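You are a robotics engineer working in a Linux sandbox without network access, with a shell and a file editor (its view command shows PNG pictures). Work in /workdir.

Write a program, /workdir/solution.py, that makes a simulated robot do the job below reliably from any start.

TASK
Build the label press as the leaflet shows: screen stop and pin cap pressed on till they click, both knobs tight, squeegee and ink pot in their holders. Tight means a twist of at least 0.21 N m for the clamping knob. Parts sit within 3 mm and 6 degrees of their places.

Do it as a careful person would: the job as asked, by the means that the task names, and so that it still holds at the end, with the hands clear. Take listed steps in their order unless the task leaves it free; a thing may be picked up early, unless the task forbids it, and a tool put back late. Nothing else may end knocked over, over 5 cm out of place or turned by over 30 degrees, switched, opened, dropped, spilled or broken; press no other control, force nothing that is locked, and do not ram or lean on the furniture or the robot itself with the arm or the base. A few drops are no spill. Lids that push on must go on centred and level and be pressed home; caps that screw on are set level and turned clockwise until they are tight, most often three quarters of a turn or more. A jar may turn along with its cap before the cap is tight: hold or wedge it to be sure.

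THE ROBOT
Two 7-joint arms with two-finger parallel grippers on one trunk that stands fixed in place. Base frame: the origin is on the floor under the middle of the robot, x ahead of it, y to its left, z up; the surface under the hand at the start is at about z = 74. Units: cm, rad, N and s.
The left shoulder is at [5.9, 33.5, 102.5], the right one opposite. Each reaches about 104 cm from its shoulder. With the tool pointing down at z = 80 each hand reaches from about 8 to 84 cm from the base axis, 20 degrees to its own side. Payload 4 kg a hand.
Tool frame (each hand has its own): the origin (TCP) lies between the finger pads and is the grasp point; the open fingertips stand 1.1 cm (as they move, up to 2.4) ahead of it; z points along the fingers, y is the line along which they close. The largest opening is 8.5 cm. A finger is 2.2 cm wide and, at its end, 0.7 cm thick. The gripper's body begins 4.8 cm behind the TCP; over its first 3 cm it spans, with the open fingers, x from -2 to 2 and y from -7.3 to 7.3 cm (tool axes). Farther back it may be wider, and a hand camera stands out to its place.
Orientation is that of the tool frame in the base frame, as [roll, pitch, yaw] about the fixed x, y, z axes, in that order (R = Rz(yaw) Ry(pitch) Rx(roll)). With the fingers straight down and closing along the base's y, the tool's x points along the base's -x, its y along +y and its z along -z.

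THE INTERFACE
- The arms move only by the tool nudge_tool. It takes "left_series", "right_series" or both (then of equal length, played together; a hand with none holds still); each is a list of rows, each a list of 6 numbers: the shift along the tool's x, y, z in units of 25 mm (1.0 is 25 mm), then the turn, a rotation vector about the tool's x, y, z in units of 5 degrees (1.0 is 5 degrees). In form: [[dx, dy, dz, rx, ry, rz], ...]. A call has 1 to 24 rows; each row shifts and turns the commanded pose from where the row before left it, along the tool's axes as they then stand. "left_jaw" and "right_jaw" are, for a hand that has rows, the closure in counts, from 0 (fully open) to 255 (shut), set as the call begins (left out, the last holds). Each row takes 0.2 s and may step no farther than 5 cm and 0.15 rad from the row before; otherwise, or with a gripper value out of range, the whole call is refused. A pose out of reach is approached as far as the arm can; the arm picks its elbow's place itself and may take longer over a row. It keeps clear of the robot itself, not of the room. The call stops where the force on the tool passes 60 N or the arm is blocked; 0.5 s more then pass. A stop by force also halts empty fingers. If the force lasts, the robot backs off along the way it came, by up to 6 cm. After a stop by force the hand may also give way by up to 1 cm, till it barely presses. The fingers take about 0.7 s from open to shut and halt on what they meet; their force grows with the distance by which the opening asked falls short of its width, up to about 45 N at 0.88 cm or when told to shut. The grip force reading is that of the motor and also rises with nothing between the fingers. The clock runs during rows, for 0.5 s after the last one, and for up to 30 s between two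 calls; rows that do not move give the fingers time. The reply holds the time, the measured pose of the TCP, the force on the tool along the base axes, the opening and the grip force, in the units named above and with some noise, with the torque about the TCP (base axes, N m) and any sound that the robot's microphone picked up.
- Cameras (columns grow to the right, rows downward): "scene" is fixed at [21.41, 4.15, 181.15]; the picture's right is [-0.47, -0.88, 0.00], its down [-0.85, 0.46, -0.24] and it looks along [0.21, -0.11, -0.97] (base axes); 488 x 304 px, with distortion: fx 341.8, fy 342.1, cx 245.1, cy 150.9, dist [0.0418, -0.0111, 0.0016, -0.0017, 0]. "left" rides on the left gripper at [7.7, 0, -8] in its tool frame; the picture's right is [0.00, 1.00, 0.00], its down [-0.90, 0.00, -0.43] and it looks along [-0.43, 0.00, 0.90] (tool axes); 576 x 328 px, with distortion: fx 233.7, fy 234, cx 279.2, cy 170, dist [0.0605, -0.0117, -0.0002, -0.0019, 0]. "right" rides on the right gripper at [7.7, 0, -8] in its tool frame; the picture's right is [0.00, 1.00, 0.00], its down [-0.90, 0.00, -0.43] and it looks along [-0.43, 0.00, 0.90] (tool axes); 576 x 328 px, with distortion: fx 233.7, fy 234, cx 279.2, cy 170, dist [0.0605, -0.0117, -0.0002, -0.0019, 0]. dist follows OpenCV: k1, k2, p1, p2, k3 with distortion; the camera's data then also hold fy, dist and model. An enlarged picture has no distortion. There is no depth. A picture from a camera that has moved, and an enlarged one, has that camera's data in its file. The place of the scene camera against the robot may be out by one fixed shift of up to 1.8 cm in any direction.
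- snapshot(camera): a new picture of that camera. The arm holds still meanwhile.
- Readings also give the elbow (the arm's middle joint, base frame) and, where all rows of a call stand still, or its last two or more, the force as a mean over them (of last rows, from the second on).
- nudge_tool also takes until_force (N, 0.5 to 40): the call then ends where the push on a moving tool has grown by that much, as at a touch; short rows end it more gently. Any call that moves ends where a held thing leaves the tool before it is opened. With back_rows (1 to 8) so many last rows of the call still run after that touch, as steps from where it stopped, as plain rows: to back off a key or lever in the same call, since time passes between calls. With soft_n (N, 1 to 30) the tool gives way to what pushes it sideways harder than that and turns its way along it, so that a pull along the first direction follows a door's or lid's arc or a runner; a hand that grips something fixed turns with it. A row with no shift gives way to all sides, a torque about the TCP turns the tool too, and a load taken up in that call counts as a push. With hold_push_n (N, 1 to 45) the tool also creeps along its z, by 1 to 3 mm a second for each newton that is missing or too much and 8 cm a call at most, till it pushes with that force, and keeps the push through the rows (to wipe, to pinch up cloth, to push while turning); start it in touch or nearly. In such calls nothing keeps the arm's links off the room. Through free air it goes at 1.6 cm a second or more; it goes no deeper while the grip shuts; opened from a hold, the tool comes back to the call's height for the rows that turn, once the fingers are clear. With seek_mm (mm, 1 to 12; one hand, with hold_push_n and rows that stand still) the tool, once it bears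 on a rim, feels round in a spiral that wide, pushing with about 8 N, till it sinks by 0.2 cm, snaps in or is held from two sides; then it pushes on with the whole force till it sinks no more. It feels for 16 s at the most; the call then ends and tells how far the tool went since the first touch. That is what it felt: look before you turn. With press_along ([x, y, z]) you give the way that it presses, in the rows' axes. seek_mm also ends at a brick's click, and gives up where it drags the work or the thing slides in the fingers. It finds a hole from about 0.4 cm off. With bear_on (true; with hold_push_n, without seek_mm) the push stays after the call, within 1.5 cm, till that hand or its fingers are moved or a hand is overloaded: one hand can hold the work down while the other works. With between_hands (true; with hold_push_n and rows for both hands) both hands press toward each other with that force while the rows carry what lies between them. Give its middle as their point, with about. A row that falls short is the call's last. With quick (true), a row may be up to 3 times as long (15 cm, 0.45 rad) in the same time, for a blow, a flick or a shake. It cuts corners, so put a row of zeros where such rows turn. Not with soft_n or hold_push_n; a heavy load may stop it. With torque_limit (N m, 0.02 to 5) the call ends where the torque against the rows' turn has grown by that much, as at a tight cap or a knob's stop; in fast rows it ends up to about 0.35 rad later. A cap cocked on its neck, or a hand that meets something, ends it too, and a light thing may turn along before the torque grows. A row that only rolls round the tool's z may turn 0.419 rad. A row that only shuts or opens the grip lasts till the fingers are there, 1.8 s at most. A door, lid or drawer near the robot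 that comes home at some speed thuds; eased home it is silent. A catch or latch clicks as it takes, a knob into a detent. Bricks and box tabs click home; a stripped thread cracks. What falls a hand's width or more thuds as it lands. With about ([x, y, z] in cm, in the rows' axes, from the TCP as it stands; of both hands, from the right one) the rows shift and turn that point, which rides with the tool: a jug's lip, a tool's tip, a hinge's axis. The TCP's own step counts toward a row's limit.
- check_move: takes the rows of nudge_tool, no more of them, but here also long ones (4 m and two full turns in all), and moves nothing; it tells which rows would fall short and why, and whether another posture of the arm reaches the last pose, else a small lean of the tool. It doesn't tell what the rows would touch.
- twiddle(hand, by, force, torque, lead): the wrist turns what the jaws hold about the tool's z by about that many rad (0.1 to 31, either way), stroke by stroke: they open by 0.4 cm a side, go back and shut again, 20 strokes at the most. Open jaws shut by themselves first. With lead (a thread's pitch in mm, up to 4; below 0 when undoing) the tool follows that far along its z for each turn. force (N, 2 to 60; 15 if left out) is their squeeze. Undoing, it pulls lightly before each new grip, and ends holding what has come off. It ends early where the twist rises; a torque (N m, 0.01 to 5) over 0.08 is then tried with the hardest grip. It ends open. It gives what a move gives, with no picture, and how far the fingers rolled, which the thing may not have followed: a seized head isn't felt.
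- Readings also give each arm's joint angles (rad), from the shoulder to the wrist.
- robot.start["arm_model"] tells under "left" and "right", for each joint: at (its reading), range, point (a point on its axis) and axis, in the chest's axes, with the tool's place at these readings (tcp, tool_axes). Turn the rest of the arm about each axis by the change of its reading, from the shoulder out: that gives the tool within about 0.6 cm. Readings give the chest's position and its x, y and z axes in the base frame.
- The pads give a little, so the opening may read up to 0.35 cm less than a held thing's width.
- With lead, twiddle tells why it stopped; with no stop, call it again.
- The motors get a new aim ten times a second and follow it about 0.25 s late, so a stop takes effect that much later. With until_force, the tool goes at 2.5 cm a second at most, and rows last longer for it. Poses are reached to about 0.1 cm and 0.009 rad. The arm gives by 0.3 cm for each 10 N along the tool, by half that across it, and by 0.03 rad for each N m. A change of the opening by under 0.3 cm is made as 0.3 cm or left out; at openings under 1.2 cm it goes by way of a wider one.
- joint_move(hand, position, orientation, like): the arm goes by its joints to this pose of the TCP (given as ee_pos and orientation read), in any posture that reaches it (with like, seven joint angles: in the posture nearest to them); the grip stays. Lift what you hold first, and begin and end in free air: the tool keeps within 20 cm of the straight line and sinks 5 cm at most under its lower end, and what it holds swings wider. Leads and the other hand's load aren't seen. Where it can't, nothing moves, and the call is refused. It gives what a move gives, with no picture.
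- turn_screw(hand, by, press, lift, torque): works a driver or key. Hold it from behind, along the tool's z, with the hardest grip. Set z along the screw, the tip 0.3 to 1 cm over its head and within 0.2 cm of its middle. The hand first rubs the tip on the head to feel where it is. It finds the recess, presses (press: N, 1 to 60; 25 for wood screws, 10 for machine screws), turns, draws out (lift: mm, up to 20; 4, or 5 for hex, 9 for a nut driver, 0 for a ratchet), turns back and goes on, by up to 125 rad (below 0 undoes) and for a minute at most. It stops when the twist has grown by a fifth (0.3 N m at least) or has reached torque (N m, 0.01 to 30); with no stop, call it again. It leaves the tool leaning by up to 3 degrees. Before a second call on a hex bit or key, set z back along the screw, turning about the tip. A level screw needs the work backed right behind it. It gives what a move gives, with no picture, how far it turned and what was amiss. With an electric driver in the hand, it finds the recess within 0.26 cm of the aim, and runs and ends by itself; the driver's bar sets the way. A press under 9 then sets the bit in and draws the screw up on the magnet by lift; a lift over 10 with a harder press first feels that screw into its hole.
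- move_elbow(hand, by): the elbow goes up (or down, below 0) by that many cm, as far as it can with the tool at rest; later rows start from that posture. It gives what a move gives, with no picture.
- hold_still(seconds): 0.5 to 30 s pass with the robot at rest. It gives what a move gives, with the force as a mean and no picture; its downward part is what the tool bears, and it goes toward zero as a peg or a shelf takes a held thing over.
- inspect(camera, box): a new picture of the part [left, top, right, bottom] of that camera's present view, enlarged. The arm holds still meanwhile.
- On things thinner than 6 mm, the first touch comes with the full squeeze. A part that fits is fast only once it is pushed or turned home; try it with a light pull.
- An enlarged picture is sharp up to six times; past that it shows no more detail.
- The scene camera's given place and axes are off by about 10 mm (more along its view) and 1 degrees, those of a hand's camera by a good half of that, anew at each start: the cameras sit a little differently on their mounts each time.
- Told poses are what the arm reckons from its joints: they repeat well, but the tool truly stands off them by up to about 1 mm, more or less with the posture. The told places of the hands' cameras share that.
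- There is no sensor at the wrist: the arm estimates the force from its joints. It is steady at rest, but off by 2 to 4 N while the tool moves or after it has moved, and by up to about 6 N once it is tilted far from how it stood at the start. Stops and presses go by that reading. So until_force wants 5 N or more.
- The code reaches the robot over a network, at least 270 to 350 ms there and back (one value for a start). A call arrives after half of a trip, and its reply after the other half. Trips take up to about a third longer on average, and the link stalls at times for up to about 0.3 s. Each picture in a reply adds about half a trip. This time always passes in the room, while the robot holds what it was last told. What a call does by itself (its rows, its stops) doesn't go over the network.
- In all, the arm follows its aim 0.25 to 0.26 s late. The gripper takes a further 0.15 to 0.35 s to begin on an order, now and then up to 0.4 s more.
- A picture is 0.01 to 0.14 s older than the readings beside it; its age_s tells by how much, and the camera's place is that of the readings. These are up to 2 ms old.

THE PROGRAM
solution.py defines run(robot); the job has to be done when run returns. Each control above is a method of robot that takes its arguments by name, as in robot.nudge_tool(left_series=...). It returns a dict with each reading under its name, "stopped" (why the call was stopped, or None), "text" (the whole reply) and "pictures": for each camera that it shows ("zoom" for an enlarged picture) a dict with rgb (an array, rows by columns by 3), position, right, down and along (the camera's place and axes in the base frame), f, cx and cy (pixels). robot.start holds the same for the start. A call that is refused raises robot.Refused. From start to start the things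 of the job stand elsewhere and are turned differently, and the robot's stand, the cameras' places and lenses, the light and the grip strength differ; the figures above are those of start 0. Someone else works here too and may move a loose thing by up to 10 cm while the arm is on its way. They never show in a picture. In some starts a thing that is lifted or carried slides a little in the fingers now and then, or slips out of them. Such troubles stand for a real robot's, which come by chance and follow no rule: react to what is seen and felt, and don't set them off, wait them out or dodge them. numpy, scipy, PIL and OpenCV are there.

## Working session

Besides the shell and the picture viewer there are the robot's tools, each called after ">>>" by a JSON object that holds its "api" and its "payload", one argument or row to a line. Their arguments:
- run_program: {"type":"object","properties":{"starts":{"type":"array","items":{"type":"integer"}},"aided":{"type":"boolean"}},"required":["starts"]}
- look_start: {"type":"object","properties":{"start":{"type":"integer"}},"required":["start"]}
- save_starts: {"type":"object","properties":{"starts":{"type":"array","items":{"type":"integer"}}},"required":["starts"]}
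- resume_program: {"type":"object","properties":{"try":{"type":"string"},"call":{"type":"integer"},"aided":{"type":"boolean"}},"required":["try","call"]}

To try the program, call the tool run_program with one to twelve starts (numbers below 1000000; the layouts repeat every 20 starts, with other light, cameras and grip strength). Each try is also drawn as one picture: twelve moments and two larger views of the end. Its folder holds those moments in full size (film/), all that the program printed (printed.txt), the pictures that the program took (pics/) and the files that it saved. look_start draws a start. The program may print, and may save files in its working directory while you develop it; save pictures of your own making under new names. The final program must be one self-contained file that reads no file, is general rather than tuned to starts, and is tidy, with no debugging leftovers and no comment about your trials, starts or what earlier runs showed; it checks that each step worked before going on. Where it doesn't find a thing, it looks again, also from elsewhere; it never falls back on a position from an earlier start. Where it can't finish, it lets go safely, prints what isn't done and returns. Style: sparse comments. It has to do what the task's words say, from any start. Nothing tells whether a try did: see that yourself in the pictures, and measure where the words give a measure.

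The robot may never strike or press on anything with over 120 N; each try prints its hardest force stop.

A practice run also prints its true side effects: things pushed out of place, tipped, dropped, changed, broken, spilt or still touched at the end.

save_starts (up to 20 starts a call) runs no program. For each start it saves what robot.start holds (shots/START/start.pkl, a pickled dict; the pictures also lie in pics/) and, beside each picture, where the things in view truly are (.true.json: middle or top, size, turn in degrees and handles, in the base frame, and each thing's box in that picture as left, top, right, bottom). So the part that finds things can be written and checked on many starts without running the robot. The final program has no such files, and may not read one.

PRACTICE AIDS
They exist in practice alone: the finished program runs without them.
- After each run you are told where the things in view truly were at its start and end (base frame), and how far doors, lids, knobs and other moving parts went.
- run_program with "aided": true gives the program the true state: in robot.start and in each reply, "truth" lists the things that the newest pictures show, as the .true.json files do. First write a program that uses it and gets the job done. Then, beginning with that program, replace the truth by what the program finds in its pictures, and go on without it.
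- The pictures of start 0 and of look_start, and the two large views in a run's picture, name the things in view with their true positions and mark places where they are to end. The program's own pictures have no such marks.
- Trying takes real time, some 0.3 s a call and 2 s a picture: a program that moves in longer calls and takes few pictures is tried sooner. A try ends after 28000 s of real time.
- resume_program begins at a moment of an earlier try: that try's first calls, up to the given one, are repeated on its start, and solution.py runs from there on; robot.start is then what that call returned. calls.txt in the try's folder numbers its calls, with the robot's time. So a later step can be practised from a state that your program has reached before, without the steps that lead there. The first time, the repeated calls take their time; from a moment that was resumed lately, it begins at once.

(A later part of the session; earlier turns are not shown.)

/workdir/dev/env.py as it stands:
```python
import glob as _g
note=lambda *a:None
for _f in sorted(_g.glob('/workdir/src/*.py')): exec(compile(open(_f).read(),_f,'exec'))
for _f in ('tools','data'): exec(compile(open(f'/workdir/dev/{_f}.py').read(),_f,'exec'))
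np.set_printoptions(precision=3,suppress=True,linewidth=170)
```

```bash
cd /workdir && n=$(grep -n " # 636 " runs/028_start313/trace.txt | head -1 | cut -d: -f1); sed -n "$n,\$p" runs/028_start313/trace.txt | grep -v "snap \(left\|right\)\|check " | cut -c1-170 | head -130; cat /tmp/v.py
```

```text
 # 636 insp right [209, 117, 337, 190]
register [-0.017 0.04 0.02 -0.004 -0. 0.001] 0.66 208
head [-0.134 -0.006 0.001 0.001 0.002 -0.01 ] 0.36 159
examine knob [-0.19 0.092 0.163 -0.003 0. 0. ] 0.43 180 0.9 7.2
 # 639 1029.5 nudge r1 [55.38, -17.02, 90.13] F[0.2, -0.7, -0.1] w8.53 {'right_jaw': 0} 
 # 642 insp right [109, 39, 387, 198]
register [-0.022 0.035 0.013 -0. -0.002 0. ] 0.73 195
head [-0.182 0.004 -0.004 -0.001 0.002 -0.02 ] 0.47 238
 # 643 1032.3 nudge r3 [55.36, -16.92, 87.63] F[0.4, -0.8, -0.7] w4.83 {'right_jaw': 111} 
 # 644 1034.3 nudge r3 [55.4, -16.92, 85.12] F[-0.2, -1.7, -2.4] w4.83 {'until_force': 12} 
 # 645 1097.4 twidd r0 [55.48, -17.02, 85.03] F[0.4, -1.0, -1.7] w4.25 {'by': 16, 'torque': 0.35, 'lead': 0.8} fingers rolled: 14.137 | strokes: 6
 # 646 1100.4 nudge r11 [55.37, -16.96, 85.14] F[2.5, -2.5, 0.4] w4.25 {'until_force': 12} 
 # 647 1163.2 twidd r0 [55.46, -16.96, 84.99] F[1.3, -2.5, 0.2] w4.25 {'by': 16, 'torque': 0.35, 'lead': 0.8} fingers rolled: 14.137 | strokes: 6
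 # 648 1166.2 nudge r11 [55.43, -17.02, 85.07] F[1.6, -1.4, -0.9] w4.25 {'until_force': 12} 
 # 649 1195.0 twidd r0 [55.44, -17.02, 85.05] F[1.7, -1.4, 0.6] w4.32 {'by': 16, 'torque': 0.35, 'lead': 0.8} fingers rolled: 3.159 | strokes: 4 | stopped: the twist at t
 # 650 1196.8 nudge r5 [55.4, -16.93, 85.07] F[1.3, -1.7, 0.4] w4.59 {'until_force': 12, 'right_jaw': 117} 
 # 651 1198.7 nudge r1 [55.46, -16.88, 85.16] F[2.0, -2.2, 0.7] w2.89 {'right_jaw': 255} 
 # 652 1200.4 nudge r12 [55.51, -16.88, 85.15] F[1.0, -1.5, 0.9] w2.89 {'torque_limit': 0.45} stopped in row 5 (right hand): the torque grew by the amount asked; the comm
 # 653 1201.9 nudge r1 [55.52, -16.88, 85.15] F[2.1, -1.1, 1.2] w4.59 {'right_jaw': 117} 
 # 654 1203.4 nudge r3 [55.5, -16.92, 92.18] F[1.2, -0.2, -1.0] w4.59 
 # 655 1205.1 nudge r1 [55.5, -16.91, 92.17] F[1.2, -0.2, -0.8] w8.53 {'right_jaw': 0} 
 # 657 insp right [209, 126, 336, 199]
register [ 0.003 -0.014 -0.005 -0.001 -0.001 -0. ] 0.6 202
head [-0.18 0.043 -0.002 -0. 0. -0.007] 0.45 154
examine knob [ 0.074 0.087 -0.152 0.002 0.004 -0. ] 0.56 176 0.87 7.2
CHECKPOINT 657
plan knob False [18 48] [0 6] [inf 0.]
 # 661 1212.7 nudge r21 [46.38, -38.07, 84.34] F[2.1, -0.5, -0.4] w8.53 {'right_jaw': 0} 
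 # 663 insp right [198, 119, 348, 204]
relook knob [ 0.07 -0.12 0. -0. -0. -0. ] 0.73 0.79
 # 664 1215.1 nudge r3 [46.56, -38.21, 80.3] F[1.2, -1.4, 0.6] w5.41 {'right_jaw': 93} 
 # 665 1217.0 nudge r1 [46.52, -38.14, 77.44] F[1.0, -2.9, -0.4] w5.41 {'until_force': 9} 
 # 666 1219.2 nudge r1 [46.57, -38.13, 77.49] F[1.0, -2.3, -0.8] w2.89 {'right_jaw': 255} 
 # 667 1220.8 nudge r3 [46.57, -38.17, 79.49] F[1.4, -1.6, 0.6] w2.89 
 # 668 1222.2 nudge r3 [46.55, -38.16, 84.51] F[1.3, -2.0, -2.3] w2.89 
 # 669 insp right [190, 166, 347, 255]
regard knob (([-0.01, 0.06, 0. , -0. , 0. , -0. ]), 0.73, 0.95) (([-0.01, 0.06, 0. , -0. , 0. , -0. ]), 0.73, 0.95)
 # 671 1224.9 nudge r5 [55.22, -22.85, 88.15] F[1.6, -1.7, -2.0] w2.89 
 # 674 insp right [175, 146, 365, 254]
register [ 0.003 -0.017 0.029 -0.001 0. 0.002] 0.65 250
head [ 0.008 0.033 0.001 -0.001 0.001 -0.007] 0.54 180
regard knob (([ 0. , 0. , -0.01, -0. , 0. , -0. ]), 0.74, 1.0) (([ 0.01, 0.01, -0.01, -0. , 0. , -0. ]), 0.75, 1.0)
line up [-0.05 -0.194 -1.227 0. 0.004 0. ]
 # 675 1227.8 nudge r2 [55.23, -23.05, 86.9] F[1.8, -1.0, -0.6] w2.89 
 # 677 insp right [175, 146, 365, 254]
register [-0.002 0.001 -0.006 0.001 -0.001 -0.001] 0.53 225
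head [-0.019 0.047 -0.003 -0. 0.002 -0.007] 0.59 162
regard knob (([ 0. , -0. , -0.01, -0. , -0. , -0. ]), 0.75, 1.0) (([ 0.07, 0.01, -0.12, -0. , 0.04, -0. ]), 0.7, 0.94)
line up [-0.062 0.001 -0.016 0. -0.002 0. ]
 # 678 1230.2 nudge r1 [55.22, -23.02, 86.9] F[1.5, -1.4, -0.7] w2.89 
 # 679 1232.2 nudge r6 [55.17, -23.05, 85.57] F[-0.7, -3.5, 2.0] w2.89 {'until_force': 6} 
short 0.49
 # 680 1254.7 twidd r0 [55.2, -23.05, 85.47] F[2.6, -1.0, 0.4] w4.35 {'by': 6, 'torque': 0.35, 'lead': 0.8} fingers rolled: 6.004 | strokes: 3
 # 681 1256.0 nudge r1 [55.2, -23.05, 85.46] F[2.6, -1.0, 0.4] w3.77 {'right_jaw': 143} 
 # 682 1257.2 nudge r2 [55.17, -23.07, 87.47] F[1.9, -1.3, -1.2] w3.77 
 # 683 1258.6 nudge r3 [55.14, -23.07, 92.54] F[0.0, -2.9, 0.7] w3.77 
 # 684 1260.5 nudge r1 [55.14, -23.08, 92.49] F[-0.1, -3.0, 1.0] w8.53 {'right_jaw': 0} 
 # 686 insp right [210, 121, 336, 192]
register [ 0.003 0.055 0.006 0. -0.002 0. ] 0.79 234
head [-0.033 0.065 -0.001 -0. 0.001 -0.011] 0.41 153
examine knob [-0.163 0.023 0.136 0.001 -0.001 0. ] 0.42 181 0.84 7.2
 # 689 1263.5 nudge r1 [55.17, -23.22, 90.15] F[0.3, -0.4, -0.1] w8.53 {'right_jaw': 0} 
 # 692 insp right [135, 121, 368, 253]
register [-0.032 0.008 0.012 0. -0.002 0.001] 0.76 238
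head [-0.082 0.08 -0.003 -0. -0.001 0.001] 0.34 182
 # 693 1267.0 nudge r3 [55.22, -23.14, 87.65] F[1.5, -0.8, 0.4] w4.83 {'right_jaw': 111} 
 # 694 1268.7 nudge r3 [55.24, -23.11, 85.12] F[1.4, -0.9, 0.6] w4.83 {'until_force': 12} 
 # 695 1331.9 twidd r0 [55.21, -23.1, 85.09] F[1.5, -0.3, -1.0] w4.39 {'by': 16, 'torque': 0.35, 'lead': 0.8} fingers rolled: 14.312 | strokes: 6
 # 696 1335.3 nudge r13 [55.15, -23.1, 85.14] F[1.6, -1.7, -0.4] w4.39 {'until_force': 12} 
 # 697 1400.5 twidd r0 [55.18, -22.96, 84.96] F[1.8, -1.7, 0.0] w4.25 {'by': 16, 'torque': 0.35, 'lead': 0.8} fingers rolled: 14.312 | strokes: 6
 # 698 1403.9 nudge r13 [55.24, -23.08, 85.12] F[1.2, -1.0, -1.0] w4.25 {'until_force': 12} 
 # 699 1431.5 twidd r0 [55.18, -23.02, 85.12] F[2.2, -1.9, 0.4] w4.22 {'by': 16, 'torque': 0.35, 'lead': 0.8} fingers rolled: 2.985 | strokes: 4 | stopped: the twist at t
 # 700 1433.7 nudge r7 [55.16, -23.14, 85.11] F[0.7, -1.6, 0.6] w4.59 {'until_force': 12, 'right_jaw': 117} 
 # 701 1435.3 nudge r1 [55.17, -23.15, 85.12] F[2.2, -1.0, 0.8] w2.89 {'right_jaw': 255} 
 # 702 1437.2 nudge r12 [55.17, -23.12, 85.11] F[1.8, -1.1, -1.4] w2.86 {'torque_limit': 0.45} stopped in row 5 (right hand): the torque grew by the amount asked; the com
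 # 703 1438.6 nudge r1 [55.17, -23.12, 85.11] F[1.7, -1.1, -1.3] w4.59 {'right_jaw': 117} 
 # 704 1440.0 nudge r3 [55.12, -23.16, 92.12] F[1.6, -2.7, -0.7] w4.59 
 # 705 1441.6 nudge r1 [55.12, -23.17, 92.1] F[1.7, -2.6, -0.5] w8.53 {'right_jaw': 0} 
 # 707 insp right [207, 126, 334, 199]
register [ 0.024 0.026 0.02 -0.001 -0.001 -0.001] 0.77 235
head [-0.071 0.033 0.001 -0. 0.001 -0.02 ] 0.56 145
examine knob [-0.069 0.074 -0.08 0.001 -0.001 0. ] 0.26 183 0.89 7.2
 # 710 1449.2 nudge r24 [47.14, -17.05, 92.07] F[-0.1, -1.1, -0.5] w8.53 {'right_jaw': 0} 
 # 711 1452.1 nudge r10 [43.89, -14.61, 92.08] F[1.5, -0.9, -0.2] w8.53 {'right_jaw': 0} 
 # 712 1453.5 move_ r0 [43.84, -14.56, 92.03] F[1.5, -1.5, 0.2] w8.53 {'by': 1.28} 
 # 715 insp right [35, 56, 391, 258]
register [-0. 0.06 0.017 -0.002 0.001 -0. ] 0.76 625
head [-0.036 0.012 0.003 0. -0.001 -0.01 ] 0.62 52
square [-0.125 0.155 -0.045 -0.003 0.001 -0.015] 0.75 570
 # 716 1457.3 nudge r4 [43.73, -14.41, 85.48] F[-0.2, -1.6, 1.2] w3.4 {'right_jaw': 153} 
 # 717 1459.1 nudge r3 [43.75, -14.44, 82.98] F[1.8, -2.3, 1.4] w3.4 {'until_force': 9} 
 # 718 1460.7 nudge r1 [43.76, -14.45, 83.02] F[2.3, -2.2, 1.5] w1.6 {'right_jaw': 255} 
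 # 719 1462.2 nudge r1 [43.77, -14.46, 83.03] F[2.1, -2.3, 1.5] w3.03 {'right_jaw': 165} 
 # 720 1463.5 nudge r3 [43.76, -14.45, 87.09] F[0.5, -0.8, -0.9] w3.03 
 # 723 1465.9 nudge r2 [43.77, -14.55, 91.96] F[1.7, -0.9, -0.7] w8.53 {'right_jaw': 0} 
 # 726 insp right [32, 60, 384, 260]
register [-0.021 0.007 0.038 -0.002 0. -0. ] 0.8 612
head [-0.029 -0.008 0.003 0. 0. -0.013] 0.6 51
square [-0.009 0.191 -0.047 -0.003 0.003 -0.002] 0.79 566
 # 729 1473.3 nudge r20 [55.71, -13.87, 95.88] F[1.4, -2.0, -0.9] w8.53 {'right_jaw': 0} 
 # 731 insp right [250, 140, 416, 235]
register [ 0.027 -0. 0.045 0.002 -0.002 0.001] 0.63 442
examine hinge pin [ 0.007 0.06 0.01 -0. 0.001 -0.009] 0.48 163 0.84 4.5
 # 734 1478.1 nudge r10 [59.3, -23.17, 92.51] F[0.5, 0.8, 0.6] w8.53 {'right_jaw': 0} 
 # 735 1480.0 move_ r0 [59.27, -23.07, 92.51] F[1.8, -0.6, 2.0] w8.53 {'by': 4.84} 
 # 737 insp right [105, 140, 434, 328]
register [ 0.009 -0.054 0.054 -0.003 0.003 0.002] 0.65 535
examine hinge pin [ 0.078 0.033 -0.136 -0. -0.012 0. ] 0.74 87 0.87 2.2
centre pin [0.01 0.08]
CHECKPOINT 737
plan ink pot False [64 64] [ 0 64] [inf 0.]
 # 741 1486.8 nudge r12 [36.16, 3.3, 85.09] F[2.9, -3.1, 0.3] w8.53 {'right_jaw': 0} 
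 # 742 1488.2 move_ r0 [36.19, 3.26, 85.09] F[1.4, -3.3, 1.3] w8.53 {'by': 1.57} 
 # 744 insp right [175, 108, 368, 217]
relook ink pot [ 0.11 -0.05 -0. -0. 0. -0.02] 0.62 0.77
 # 745 1490.5 nudge r3 [36.35, 3.2, 81.88] F[1.2, -1.3, -0.2] w6.43 {'right_jaw': 63} 
 # 746 1492.9 nudge r1 [36.31, 3.16, 78.02] F[1.4, -0.6, 1.5] w6.43 {'until_force': 9} 
 # 747 1495.0 nudge r1 [36.29, 3.16, 78.04] F[1.2, -0.9, 1.2] w3.91 {'right_jaw': 255} 
 # 748 1496.5 nudge r3 [36.29, 3.19, 79.99] F[0.7, -0.8, -1.9] w3.91 
 # 749 1497.8 nudge r2 [36.26, 3.18, 85.01] F[0.7, 0.1, -1.7] w3.91 
 # 750 insp right [147, 146, 384, 281]
regard ink pot (([-0.05, 0.05, 0.02, -0. , -0.01, 0. ]), 0.49, 0.71) (([-0.14, 0.04, 0.13, 0. , -0.01, -0. ]), 0.5, 0.7)
 # 752 1503.3 nudge r18 [43.04, -28.65, 82.09] F[1.6, -1.2, -1.5] w3.91 
 # 753 1505.0 move_ r0 [43.07, -28.61, 82.11] F[3.2, -1.6, -1.1] w3.91 {'by': 3.41} 
 # 756 insp right [137, 130, 397, 278]
register [-0.075 -0.072 0.098 0.002 -0.001 0.003] 0.59 289
regard ink pot (([-0.01, 0.01, 0.02, 0. , 0. , -0. ]), 0.51, 0.79) (([-0.02, 0.01, 0.03, 0. , 0. , 0. ]), 0.52, 0.8)
line up [-0.112 -0.176 -1.254 0.004 0.001 0. ]
 # 757 1507.8 nudge r2 [42.93, -28.8, 80.88] F[3.7, -2.5, -0.5] w3.91 
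 # 759 insp right [139, 131, 397, 278]
exec(open('dev/env.py').read())
R=Run(sys.argv[1]); ns=[int(a) for a in sys.argv[4:]]
if not ns or ns[0]<0: ns=sorted(R.by)[ns[0]:]
save('a.png',[overlay(R.view(n),float(sys.argv[3]),1.2) for n in ns],int(sys.argv[2]),1,[str(n) for n in ns])
```

```bash
cd /workdir && python3 /tmp/v.py 028_start313 3 1.0 588 596 605 623 636 2>&1 | tail -3
```

```text
(no output)
```

View /workdir/view/a.png

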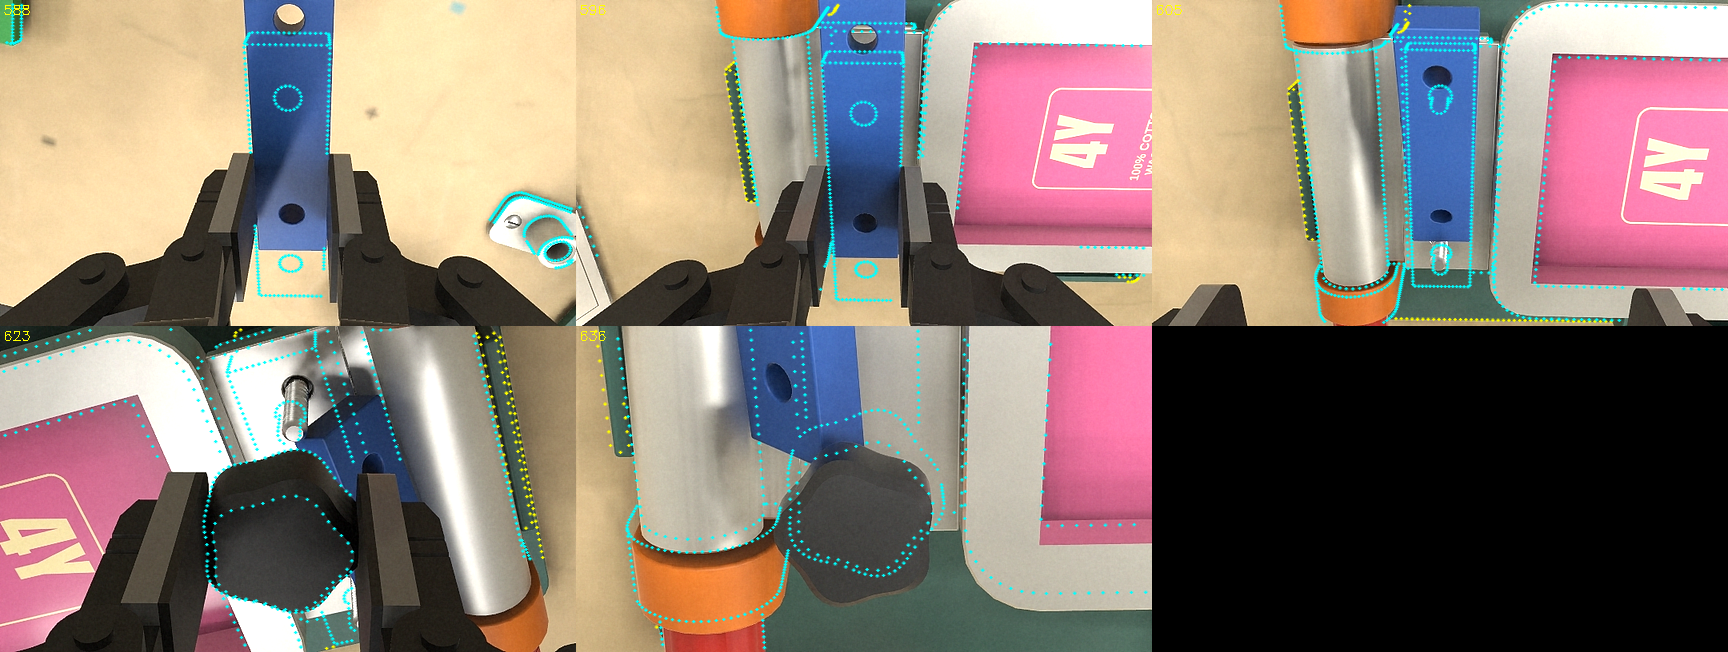

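```bash
cd /workdir && cat src/c_fit.py; cat dev/tools.py dev/data.py
```

```text
# ---------------------------------------------------------------- fitting shapes to pictures

class View:
    """One picture as a pinhole image. fix is the camera's true place against its told one."""

    def __init__(self, pic, fix=None, tint=None):
        self.K = np.array([[pic["f"], 0, pic["cx"]], [0, pic.get("fy", pic["f"]), pic["cy"]], [0, 0, 1.0]])
        self.rgb = np.ascontiguousarray(pic["rgb"])
        h, w = self.rgb.shape[:2]
        self.valid = np.ones((h, w), bool)
        if pic.get("dist") is not None:
            u, v = cv2.initUndistortRectifyMap(self.K, np.array(pic["dist"], float), None, self.K, (w, h), cv2.CV_32F)
            self.rgb = cv2.remap(self.rgb, u, v, cv2.INTER_CUBIC, borderMode=cv2.BORDER_REPLICATE)
            self.valid = (u > 2) & (u < w - 3) & (v > 2) & (v < h - 3)
        axes = np.c_[pic["right"], pic["down"], pic["along"]]
        self.told = frame(pic["position"], Rotation.from_matrix(axes).as_matrix())
        self.fix = np.eye(4) if fix is None else fix
        self.tint, self.mount, self.fingers = tint, np.eye(4), []
        self.develop()

    def develop(self):
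        self.f, (self.h, self.w) = self.K[0, 0], self.rgb.shape[:2]
        light = np.log(cv2.GaussianBlur(self.rgb.astype(np.float32), (0, 0), 0.7) + 30)
        grey = light.mean(2, keepdims=True)
        self.image = np.ascontiguousarray(0.58 * grey + 1.5 * (light - grey))

    def coarse(self, point, density):
        """The same view, shrunk to about so many pixels a cm at this point."""
        view = copy.copy(self)
        s = min(1.0, density * apply(inv(self.T), point)[2] / self.f)
        size = round(self.w * s), round(self.h * s)
        sx, sy = size[0] / self.w, size[1] / self.h
        view.K = np.array([[sx, 0, sx / 2 - 0.5], [0, sy, sy / 2 - 0.5], [0, 0, 1]]) @ self.K
        view.rgb = cv2.resize(self.rgb, size, interpolation=cv2.INTER_AREA)
        view.valid = cv2.resize(np.uint8(self.valid), size, interpolation=cv2.INTER_NEAREST) > 0
        view.develop()
        gx, gy = (cv2.Sobel(view.image, -1, *d, scale=1 / 8) for d in ((1, 0), (0, 1)))
        g = np.array([((gx * math.cos(a) + gy * math.sin(a)) ** 2).sum(2) for a in np.arange(8) * math.pi / 8])
        view.edges = g / (g + 0.035 ** 2) * (g / (g + np.roll(g, 4, 0) + 1e-9)) ** 2
        return view

    def slide(self, shape, T, reach, others=()):
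        """For each shift of up to reach pixels, how much of the shape's edges the coarse picture shows; and their sum."""
        k = self.visible(shape, T, others, 260)
        _, uv, normal = self.lines(shape, T, k)
        way = np.round(np.arctan2(normal[:, 1], normal[:, 0]) * 8 / math.pi).astype(int) % 8
        edges = np.pad(self.edges, ((0, 0), (reach, reach), (reach, reach)), constant_values=0.1)
        windows = np.lib.stride_tricks.sliding_window_view(edges, (2 * reach + 1,) * 2, (1, 2))
        weights = self.weights(shape, T, k)
        return np.tensordot(weights, windows[(way, *self.cells(uv))], 1), weights.sum() + 1e-6

    @property
    def T(self):
        return self.told @ self.fix

    @property
    def tool(self):
        return self.told @ inv(self.mount)

    @property
    def screens(self):
        return [(shape, self.tool) for shape in self.fingers]

    @property
    def eye(self):
        return self.T[:3, 3]

    def pixels(self, P):
        C = apply(inv(self.T), P)
        return (C / np.maximum(C[..., 2:], 1e-3)) @ self.K[:2].T

    def cells(self, uv):
        return (np.clip(uv[..., 1] + 0.5, 0, self.h - 1).astype(int), np.clip(uv[..., 0] + 0.5, 0, self.w - 1).astype(int))

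    def inside(self, uv):
        return ((uv > 3) & (uv < (self.w - 4, self.h - 4))).all(-1) & self.valid[self.cells(uv)]

    def on_level(self, uv, z):
        uv = np.asarray(uv, float)
        d = np.concatenate([uv, np.ones(uv.shape[:-1] + (1,))], -1) @ np.linalg.inv(self.K).T @ self.T[:3, :3].T
        return self.eye + d * ((z - self.eye[2]) / np.minimum(d[..., 2], -1e-3))[..., None]

    def open_to(self, P, others=()):
        free = self.inside(self.pixels(P))
        for shape, T in [*self.screens, *others]:
            k = np.flatnonzero(free)
            free[k] = ~shape.hides(apply(inv(T), P[k]), apply(inv(T), self.eye), 0.05)
        return free

    def visible(self, shape, T, others=(), most=700):
        eye = apply(inv(T), self.eye)
        k = shape.facing(eye)
        k = k[self.open_to(apply(T, shape.P[k]), others)]
        k = k[~shape.hides(shape.P[k], eye)]
        return k[np.linspace(0, len(k) - 1, most).astype(int)] if len(k) > most else k

    def lines(self, shape, T, k):
        """Where the edge points k fall in the picture, and the normals of their edges there."""
        P = apply(T, shape.P[k])
        uv = self.pixels(P)
        along = unit(self.pixels(P + 0.01 * shape.tangent[k] @ T[:3, :3].T) - uv)
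        return P, uv, np.c_[-along[:, 1], along[:, 0]]

    def weights(self, shape, T, k):
        """An edge counts for less where it is foreshortened."""
        ray = unit(apply(inv(T), self.eye) - shape.P[k])
        return shape.weight[k] * np.linalg.norm(np.cross(ray, shape.tangent[k]), axis=1)

    def steps(self, uv, normal, reach):
        """The strength of the picture's edges along each normal, from -reach to reach pixels."""
        s = np.arange(-reach - 1, reach + 2, dtype=np.float32)
        total = 0
        for side in (-2.0, 0.0, 2.0):
            at = (uv + side * np.c_[normal[:, 1], -normal[:, 0]])[:, None] + s[:, None] * normal[:, None]
            total = total + cv2.remap(self.image, at.astype(np.float32), None, cv2.INTER_LINEAR,
                                      borderMode=cv2.BORDER_REPLICATE)
        return np.linalg.norm(total[:, 2:] - total[:, :-2], axis=2) / 6

    def match(self, uv, normal, spread):
        """For each point the offset to the likeliest edge near it, and how clear that edge is."""
        reach = int(min(2.5 * spread.max() + 2, 45))
        g = self.steps(uv, normal, reach)
        a, b, c = g[:, :-2], g[:, 1:-1], g[:, 2:]
        s = np.arange(1 - reach, reach)
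        clear = np.where((b > a) & (b >= c), b * b / (b * b + EDGE ** 2), 0)
        k = (clear * (b + 0.01) ** 0.3 * np.exp(-0.5 * (s / spread[:, None]) ** 2)).argmax(1)
        i = np.arange(len(k))
        a, b, c = a[i, k], b[i, k], c[i, k]
        return s[k] + 0.5 * (a - c) / np.minimum(a - 2 * b + c, -1e-9) * (clear[i, k] > 0), clear[i, k]

    def pull(self, shape, T, k, spread, aim=None, swell=0.0):
        """Residuals in cm, their weights, and how they change as the shape moves or swells, or the camera moves."""
        P, uv, normal = self.lines(shape, T, k)
        C = apply(inv(self.T), P)
        scale = self.f / C[:, 2]
        g = np.c_[normal, -(normal * C[:, :2]).sum(1) / C[:, 2]]
        world = g @ self.T[:3, :3].T
        out = shape.outward(k, apply(inv(T), self.eye), world @ T[:3, :3])
        uv, spread = uv + normal * (swell * out * scale)[:, None], np.maximum(spread * scale, 0.9)
        offset, clear = self.match(uv, normal, spread) if aim is None else (((aim - uv) * normal).sum(1), 1)
        near = 1 / (1 + (offset / (0.7 * spread)) ** 2) ** 2
        return (offset / scale, self.weights(shape, T, k) * clear * near, np.c_[world, np.cross(P - T[:3, 3], world), out],
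                -np.c_[g, np.cross(C, g)])


EDGE = 0.014
POINT_ERROR = 0.06
SWELL = 0.03  # how far outlines may seem to stand out, or in, as a whole
FINE = 0.12, 0.08, 0.05, 0.04, 0.03, 0.03
FLAT = np.array([2.0, 2.0, 0.02, 0.002, 0.002, 0.5])
LYING = np.array([2.0, 2.0, 0.05, 0.05, 0.05, 0.5])
ADRIFT = np.array([0.5, 0.5, 0.5, 0.2, 0.2, 0.2])


class Fit:
    def __init__(self, T, support, count, sigma):
        self.T, self.support, self.count, self.sigma = T, support, count, sigma


def refine(shape, T0, views, prior=FLAT, spreads=(0.3, 0.2, 0.12, 0.07, 0.04, 0.03, 0.03), others=(), start=None,
           about=None):
    """The pose near T0 at which the shape's edges lie on those of the pictures; prior holds in the frame about."""
    T = T0 if start is None else start
    about = frame(apply(T0, shape.mid)) if about is None else about
    B = np.kron(np.eye(2), about[:3, :3].T)
    B[:3, 3:] = about[:3, :3].T @ np.cross(np.eye(3), about[:3, 3] - T0[:3, 3]).T
    stiff = B.T @ np.diag(1 / np.square(prior)) @ B
    seen, swell = None, 0.0
    for n, spread in enumerate(spreads):
        if n % 3 == 0:
            seen = [v.visible(shape, T, others) for v in views]
        H, b, got, total = np.pad(stiff, (0, 1)), np.r_[stiff @ gap(T, T0), -swell / SWELL ** 2], 0.0, 1e-6
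        H[6, 6] = 1 / SWELL ** 2
        for v, k in zip(views, seen):
            if len(k) > 3:
                r, w, J, _ = v.pull(shape, T, k, spread, swell=swell)
                got, total = got + w.sum(), total + v.weights(shape, T, k).sum()
                w = w / max(POINT_ERROR, spread) ** 2
                H, b = H + J.T @ (J * w[:, None]), b + J.T @ (w * r)
        d = np.linalg.solve(H, b)
        T, swell = nudged(T, d[:6]), np.clip(swell + d[6], -0.02, 0.1)
    return Fit(T, got / total, total, np.sqrt(np.diag(np.linalg.inv(H))))


def snap(shape, T, view, reach=2.5, depths=(0,), turns=(0,), density=5, others=(), level=False):
    """The pose within reach of T, across the view or on its level, at which the edges agree best."""
    mid = apply(T, shape.mid)
    small = view.coarse(mid, density)
    scale = small.f / apply(inv(view.T), mid)[2]
    n, best = math.ceil(reach * scale), (-1, T)
    for depth, turn in itertools.product(depths, turns):
        P = frame(mid + unit(mid - view.eye) * depth, rot(Z * turn)) @ shifted(T, -mid)
        score, total = small.slide(shape, P, n, others)
        v, u = np.unravel_index(score.argmax(), score.shape)
        if score[v, u] / total > best[0]:
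            shift = view.T[:3, :2] @ (u - n, v - n) / scale
            best = score[v, u] / total, shifted(P, view.on_level(view.pixels(mid + shift), mid[2]) - mid if level else shift)
    return best[1]


def best_of(shape, poses, middle, views, others=(), density=10, penalties=0):
    """Of these poses, all much like middle, the one whose edges the pictures show best."""
    score, total = 0, 1e-6
    for view in views:
        small = view.coarse(apply(middle, shape.mid), density)
        k = small.visible(shape, middle, others, 200)
        uv, ahead = (small.pixels(P @ poses[:, :3, :3].transpose(0, 2, 1) + poses[:, None, :3, 3])
                     for P in (shape.P[k], shape.P[k] + 0.01 * shape.tangent[k]))
        way = np.round(np.arctan2(*(ahead - uv).T[::-1]).T * 8 / math.pi + 4).astype(int) % 8
        weights = small.weights(shape, middle, k)
        score = score + np.where(small.inside(uv), small.edges[(way, *small.cells(uv))], 0.1) @ weights
        total += weights.sum()
    return poses[(score / total - penalties).argmax()]


def settle(shape, T, views, prior, reach, others=(), about=None, turns=(np.eye(4),)):
    """Refines from T, and from the best of the shifts along T's axes that reach lists, and takes the better."""
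    shifts = np.array(list(itertools.product(*reach)))
    poses = T @ (np.array([frame(shift) for shift in shifts]) @ np.array(turns)[:, None]).reshape(-1, 4, 4)
    found = best_of(shape, poses, T, views, others, 10, np.tile(0.06 * np.linalg.norm(shifts, axis=1), len(turns)))
    stay, moved = (refine(shape, frame(T[:3, 3], P[:3, :3]), views, prior, (0.15, *FINE), others, P, about) for P in (T, found))
    return moved if moved.support > stay.support + 0.03 else stay


def span(reach, step=0.1):
    return np.arange(-round(reach / step), round(reach / step) + 1) * step


def calibrate(shape, T, views):
    """Moves the views' common fix and the shape together until all the views agree."""
    fix = views[0].fix
    loose = np.array([1, 1, 1, 0.03, 0.03, 0.03])
    alone = [refine(shape, snap(shape, T, v, 3, np.arange(-2, 2.1, 0.5), np.radians([-1.5, 0, 1.5])), [v], loose,
                    np.geomspace(0.35, 0.05, 15)) for v in views]
    seen = [v.visible(shape, fit.T) for v, fit in zip(views, alone)]
    aims = [v.pixels(apply(fit.T, shape.P[k])) for v, k, fit in zip(views, seen, alone)]
    stiff = np.diag(1 / np.square([9, 9, 0.5, 0.003, 0.003, 9, 0.6, 0.6, 0.6, 0.012, 0.012, 0.012]))
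    for spread in (9, 9, *np.geomspace(0.12, 0.04, 9)):
        level = frame([*T[:2, 3], TABLE], rot(Z * heading(T)))
        H, b, got, total = stiff.copy(), stiff @ np.r_[gap(T, level), -gap(np.eye(4), fix)], 0.0, 1e-6
        for v, k, aim, fit in zip(views, seen, aims, alone):
            if len(k) > 3:
                r, w, J, Jc = v.pull(shape, T, k, spread, aim if spread > 1 else None)
                got, total = got + w.sum(), total + v.weights(shape, T, k).sum()
                J, w = np.c_[J[:, :6], Jc], w / POINT_ERROR ** 2 * (fit.support ** 4 if spread > 1 else 1)
                H, b = H + J.T @ (J * w[:, None]), b + J.T @ (w * r)
        d = np.linalg.solve(H, b)
        T = nudged(T, d[:6])
        fix[:] = fix @ frame(d[6:9], rot(d[9:]))
    return Fit(T, got / total, total, np.sqrt(np.diag(np.linalg.inv(H))))
import pickle,sys,glob,json,time
sys.path.insert(0,'/workdir')
from mont import mont
def load(f,fix=None):
    p=pickle.load(open(f,'rb')); v=View(p,fix); v.pic=p; return v
def draw(v,items,scale=2,im=None,gain=1.0):
    if im is None: im=cv2.resize(np.clip(v.rgb[:,:,::-1]*gain,0,255).astype(np.uint8),None,fx=scale,fy=scale,interpolation=cv2.INTER_CUBIC)
    for shape,T in items:
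        k=v.visible(shape,T,most=5000)
        for q in v.pixels(apply(T,shape.P[k])):
            cv2.circle(im,(int(((q[0]+.5)*scale-.5)*16),int(((q[1]+.5)*scale-.5)*16)),14,(0,255,255) if shape is not None else 0,-1,cv2.LINE_AA,4)
    return im
def fitdims(build,par,free,Ts,groups,spreads,prior=None,cam=False,perview=0.03):
    """groups: list of view lists, one per pose in Ts"""
    par=dict(par); Ts=list(Ts)
    nv=sum(len(g) for g in groups)
    for sp in spreads:
        sh=build(par); n=len(free); N=n+6*len(Ts)+6+3*nv
        dP=[]
        for f in free:
            s2=build({**par,f:par[f]+1e-5})
            if len(s2.P)!=len(sh.P): s2=build({**par,f:par[f]-1e-5}); dP.append((sh.P-s2.P)/1e-5)
            else: dP.append((s2.P-sh.P)/1e-5)
        H=np.zeros((N,N)); b=np.zeros(N); got=tot=0; iv=0
        H[range(n),range(n)]=1/max(sp,0.1)**2*0.3
        c0=n+6*len(Ts)
        H[range(c0,c0+6),range(c0,c0+6)]=1/np.square([.6]*3+[.012]*3) if cam else 1e12
        for gi,(T,g) in enumerate(zip(Ts,groups)):
            o=n+6*gi; pr=np.array(prior if prior is not None else [9,9,.003,.002,.002,9])
            H[range(o,o+6),range(o,o+6)]=1/pr**2
            for v in g:
                k=v.visible(sh,T,most=1500); iv+=1
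                o2=c0+6+3*(iv-1); H[range(o2,o2+3),range(o2,o2+3)]=1/perview**2
                if not hasattr(v,'off'): v.off=np.zeros(3)
                b[o2:o2+3]=-v.off/perview**2
                if len(k)<4: continue
                r,w,J,Jc=v.pull(sh,shifted(T,v.off),k,sp); got+=w.sum(); tot+=sh.weight[k].sum()
                A=np.zeros((len(k),N)); A[:,o:o+6]=J; A[:,c0:c0+6]=Jc; A[:,o2:o2+3]=J[:,:3]
                for i in range(n): A[:,i]=(J[:,:3]*(dP[i][k]@T[:3,:3].T)).sum(1)
                w=w/max(.06,sp)**2; H+=A.T@(A*w[:,None]); b+=A.T@(w*r)
        d=np.linalg.solve(H,b)
        for i,f in enumerate(free): par[f]+=d[i]
        Ts=[nudged(T,d[n+6*gi:n+6*gi+6]) for gi,T in enumerate(Ts)]
        iv=0
        for g in groups:
            for v in g: v.off=v.off+d[c0+6+3*iv:c0+9+3*iv]; iv+=1
        if cam: fx=groups[0][0].fix; fx[:]=fx@frame(d[c0:c0+3],rot(d[c0+3:c0+6]))
    print('support %.2f'%(got/tot),{k:round(float(par[k]),3) for k in free})
    for T in Ts: print('  pose',T[:3,3].round(3),np.degrees(Rotation.from_matrix(T[:3,:3]).as_euler('xyz')).round(2))
    return par,Ts
import pickle,glob,sys,time
sys.path.insert(0,'/workdir')
from mont import mont
def decode(p):
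    return {**p,'rgb':cv2.imdecode(p['rgb'],1)}
def load_log(d):
    log=pickle.load(open(d+'/log.pkl','rb'))
    for name,kw,rep in log:
        if isinstance(rep,dict): rep['pictures']={c:decode(p) for c,p in rep.get('pictures',{}).items()}
    return log
def shots_of(log):
    """list of dict(hand,pic,kind,rep,kw)"""
    out=[]; st={}
    for n,(name,kw,rep) in enumerate(log):
        if not isinstance(rep,dict): continue
        st={**st,**rep}
        for c,p in rep['pictures'].items():
            out.append(dict(hand=kw.get('camera',c),pic=p,kind=name,rep=st,kw=kw,n=n))
    return out
SURVEYS=sorted(glob.glob('/workdir/runs/00[67]_start*'),key=lambda s:int(s.split('start')[1]))
def save(name,ims,cols,scale=1,labels=None):
    cv2.imwrite('/workdir/view/'+name,mont(ims,cols,scale,labels))
KINDS={k.name:k for k in (*PARTS,BASE,LEAFLET,STAND,CRADLE)}
class Run:
    def __init__(s,name):
        s.d=glob.glob('/workdir/runs/'+name)[0]; s.log=pickle.load(open(s.d+'/log.pkl','rb')); s.marks=pickle.load(open(s.d+'/marks.pkl','rb'))
        s.by={m['n']:i for i,m in s.marks.items()}; s.trace=open(s.d+'/trace.txt').read().split('\n')
    def state(s,i):
        for name,kw,rep in s.log[i::-1]:
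            if isinstance(rep,dict) and 'left_opening' in rep: return rep
    def view(s,n):
        i=s.by[n]; m=s.marks[i]; name,kw,rep=s.log[i]; h=kw['camera']
        v=View(decode(list(rep['pictures'].values())[0]),m['fix'][h],m['tint'][h]); v.mount=m['mount'][h]
        v.told=m.get('offset',{}).get(h,np.eye(4))@v.told; v.st=s.state(i); v.fingers=[finger_shape(round(v.st[h+'_opening'],1))]
        v.things=[(KINDS[a],T,f) for a,T,f in m['things']]; v.hand=h; v.mark=m
        v.held=(KINDS[m['held'][h][0]],v.tool@m['held'][h][1]) if h in m['held'] else None
        return v
    def before(s,word):
        """call numbers of the last picture before each trace line that starts with word"""
        out=[]; last=None
        for l in s.trace:
            p=l.split()
            if len(p)>2 and p[0]=='#' and p[2] in('insp','snap'): last=int(p[1])
            if l.startswith(word): out.append(last)
        return out
def overlay(v,scale=1.5,gain=1.0,extra=()):
    items=[(k.shape,T) for k,T,f in v.things]+([(v.held[0].shape,v.held[1])] if v.held else [])+list(extra)
    im=cv2.resize(np.clip(v.rgb[:,:,::-1]*gain,0,255).astype(np.uint8),None,fx=scale,fy=scale,interpolation=cv2.INTER_CUBIC)
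    for n,(shape,T) in enumerate(items):
        k=v.visible(shape,T,items[:n]+items[n+1:],most=5000)
        for q in v.pixels(apply(T,shape.P[k])): cv2.circle(im,(int(((q[0]+.5)*scale-.5)*16),int(((q[1]+.5)*scale-.5)*16)),16,(0,255,255) if shape is BASE.shape else (255,255,0),-1,cv2.LINE_AA,4)
    return im
```

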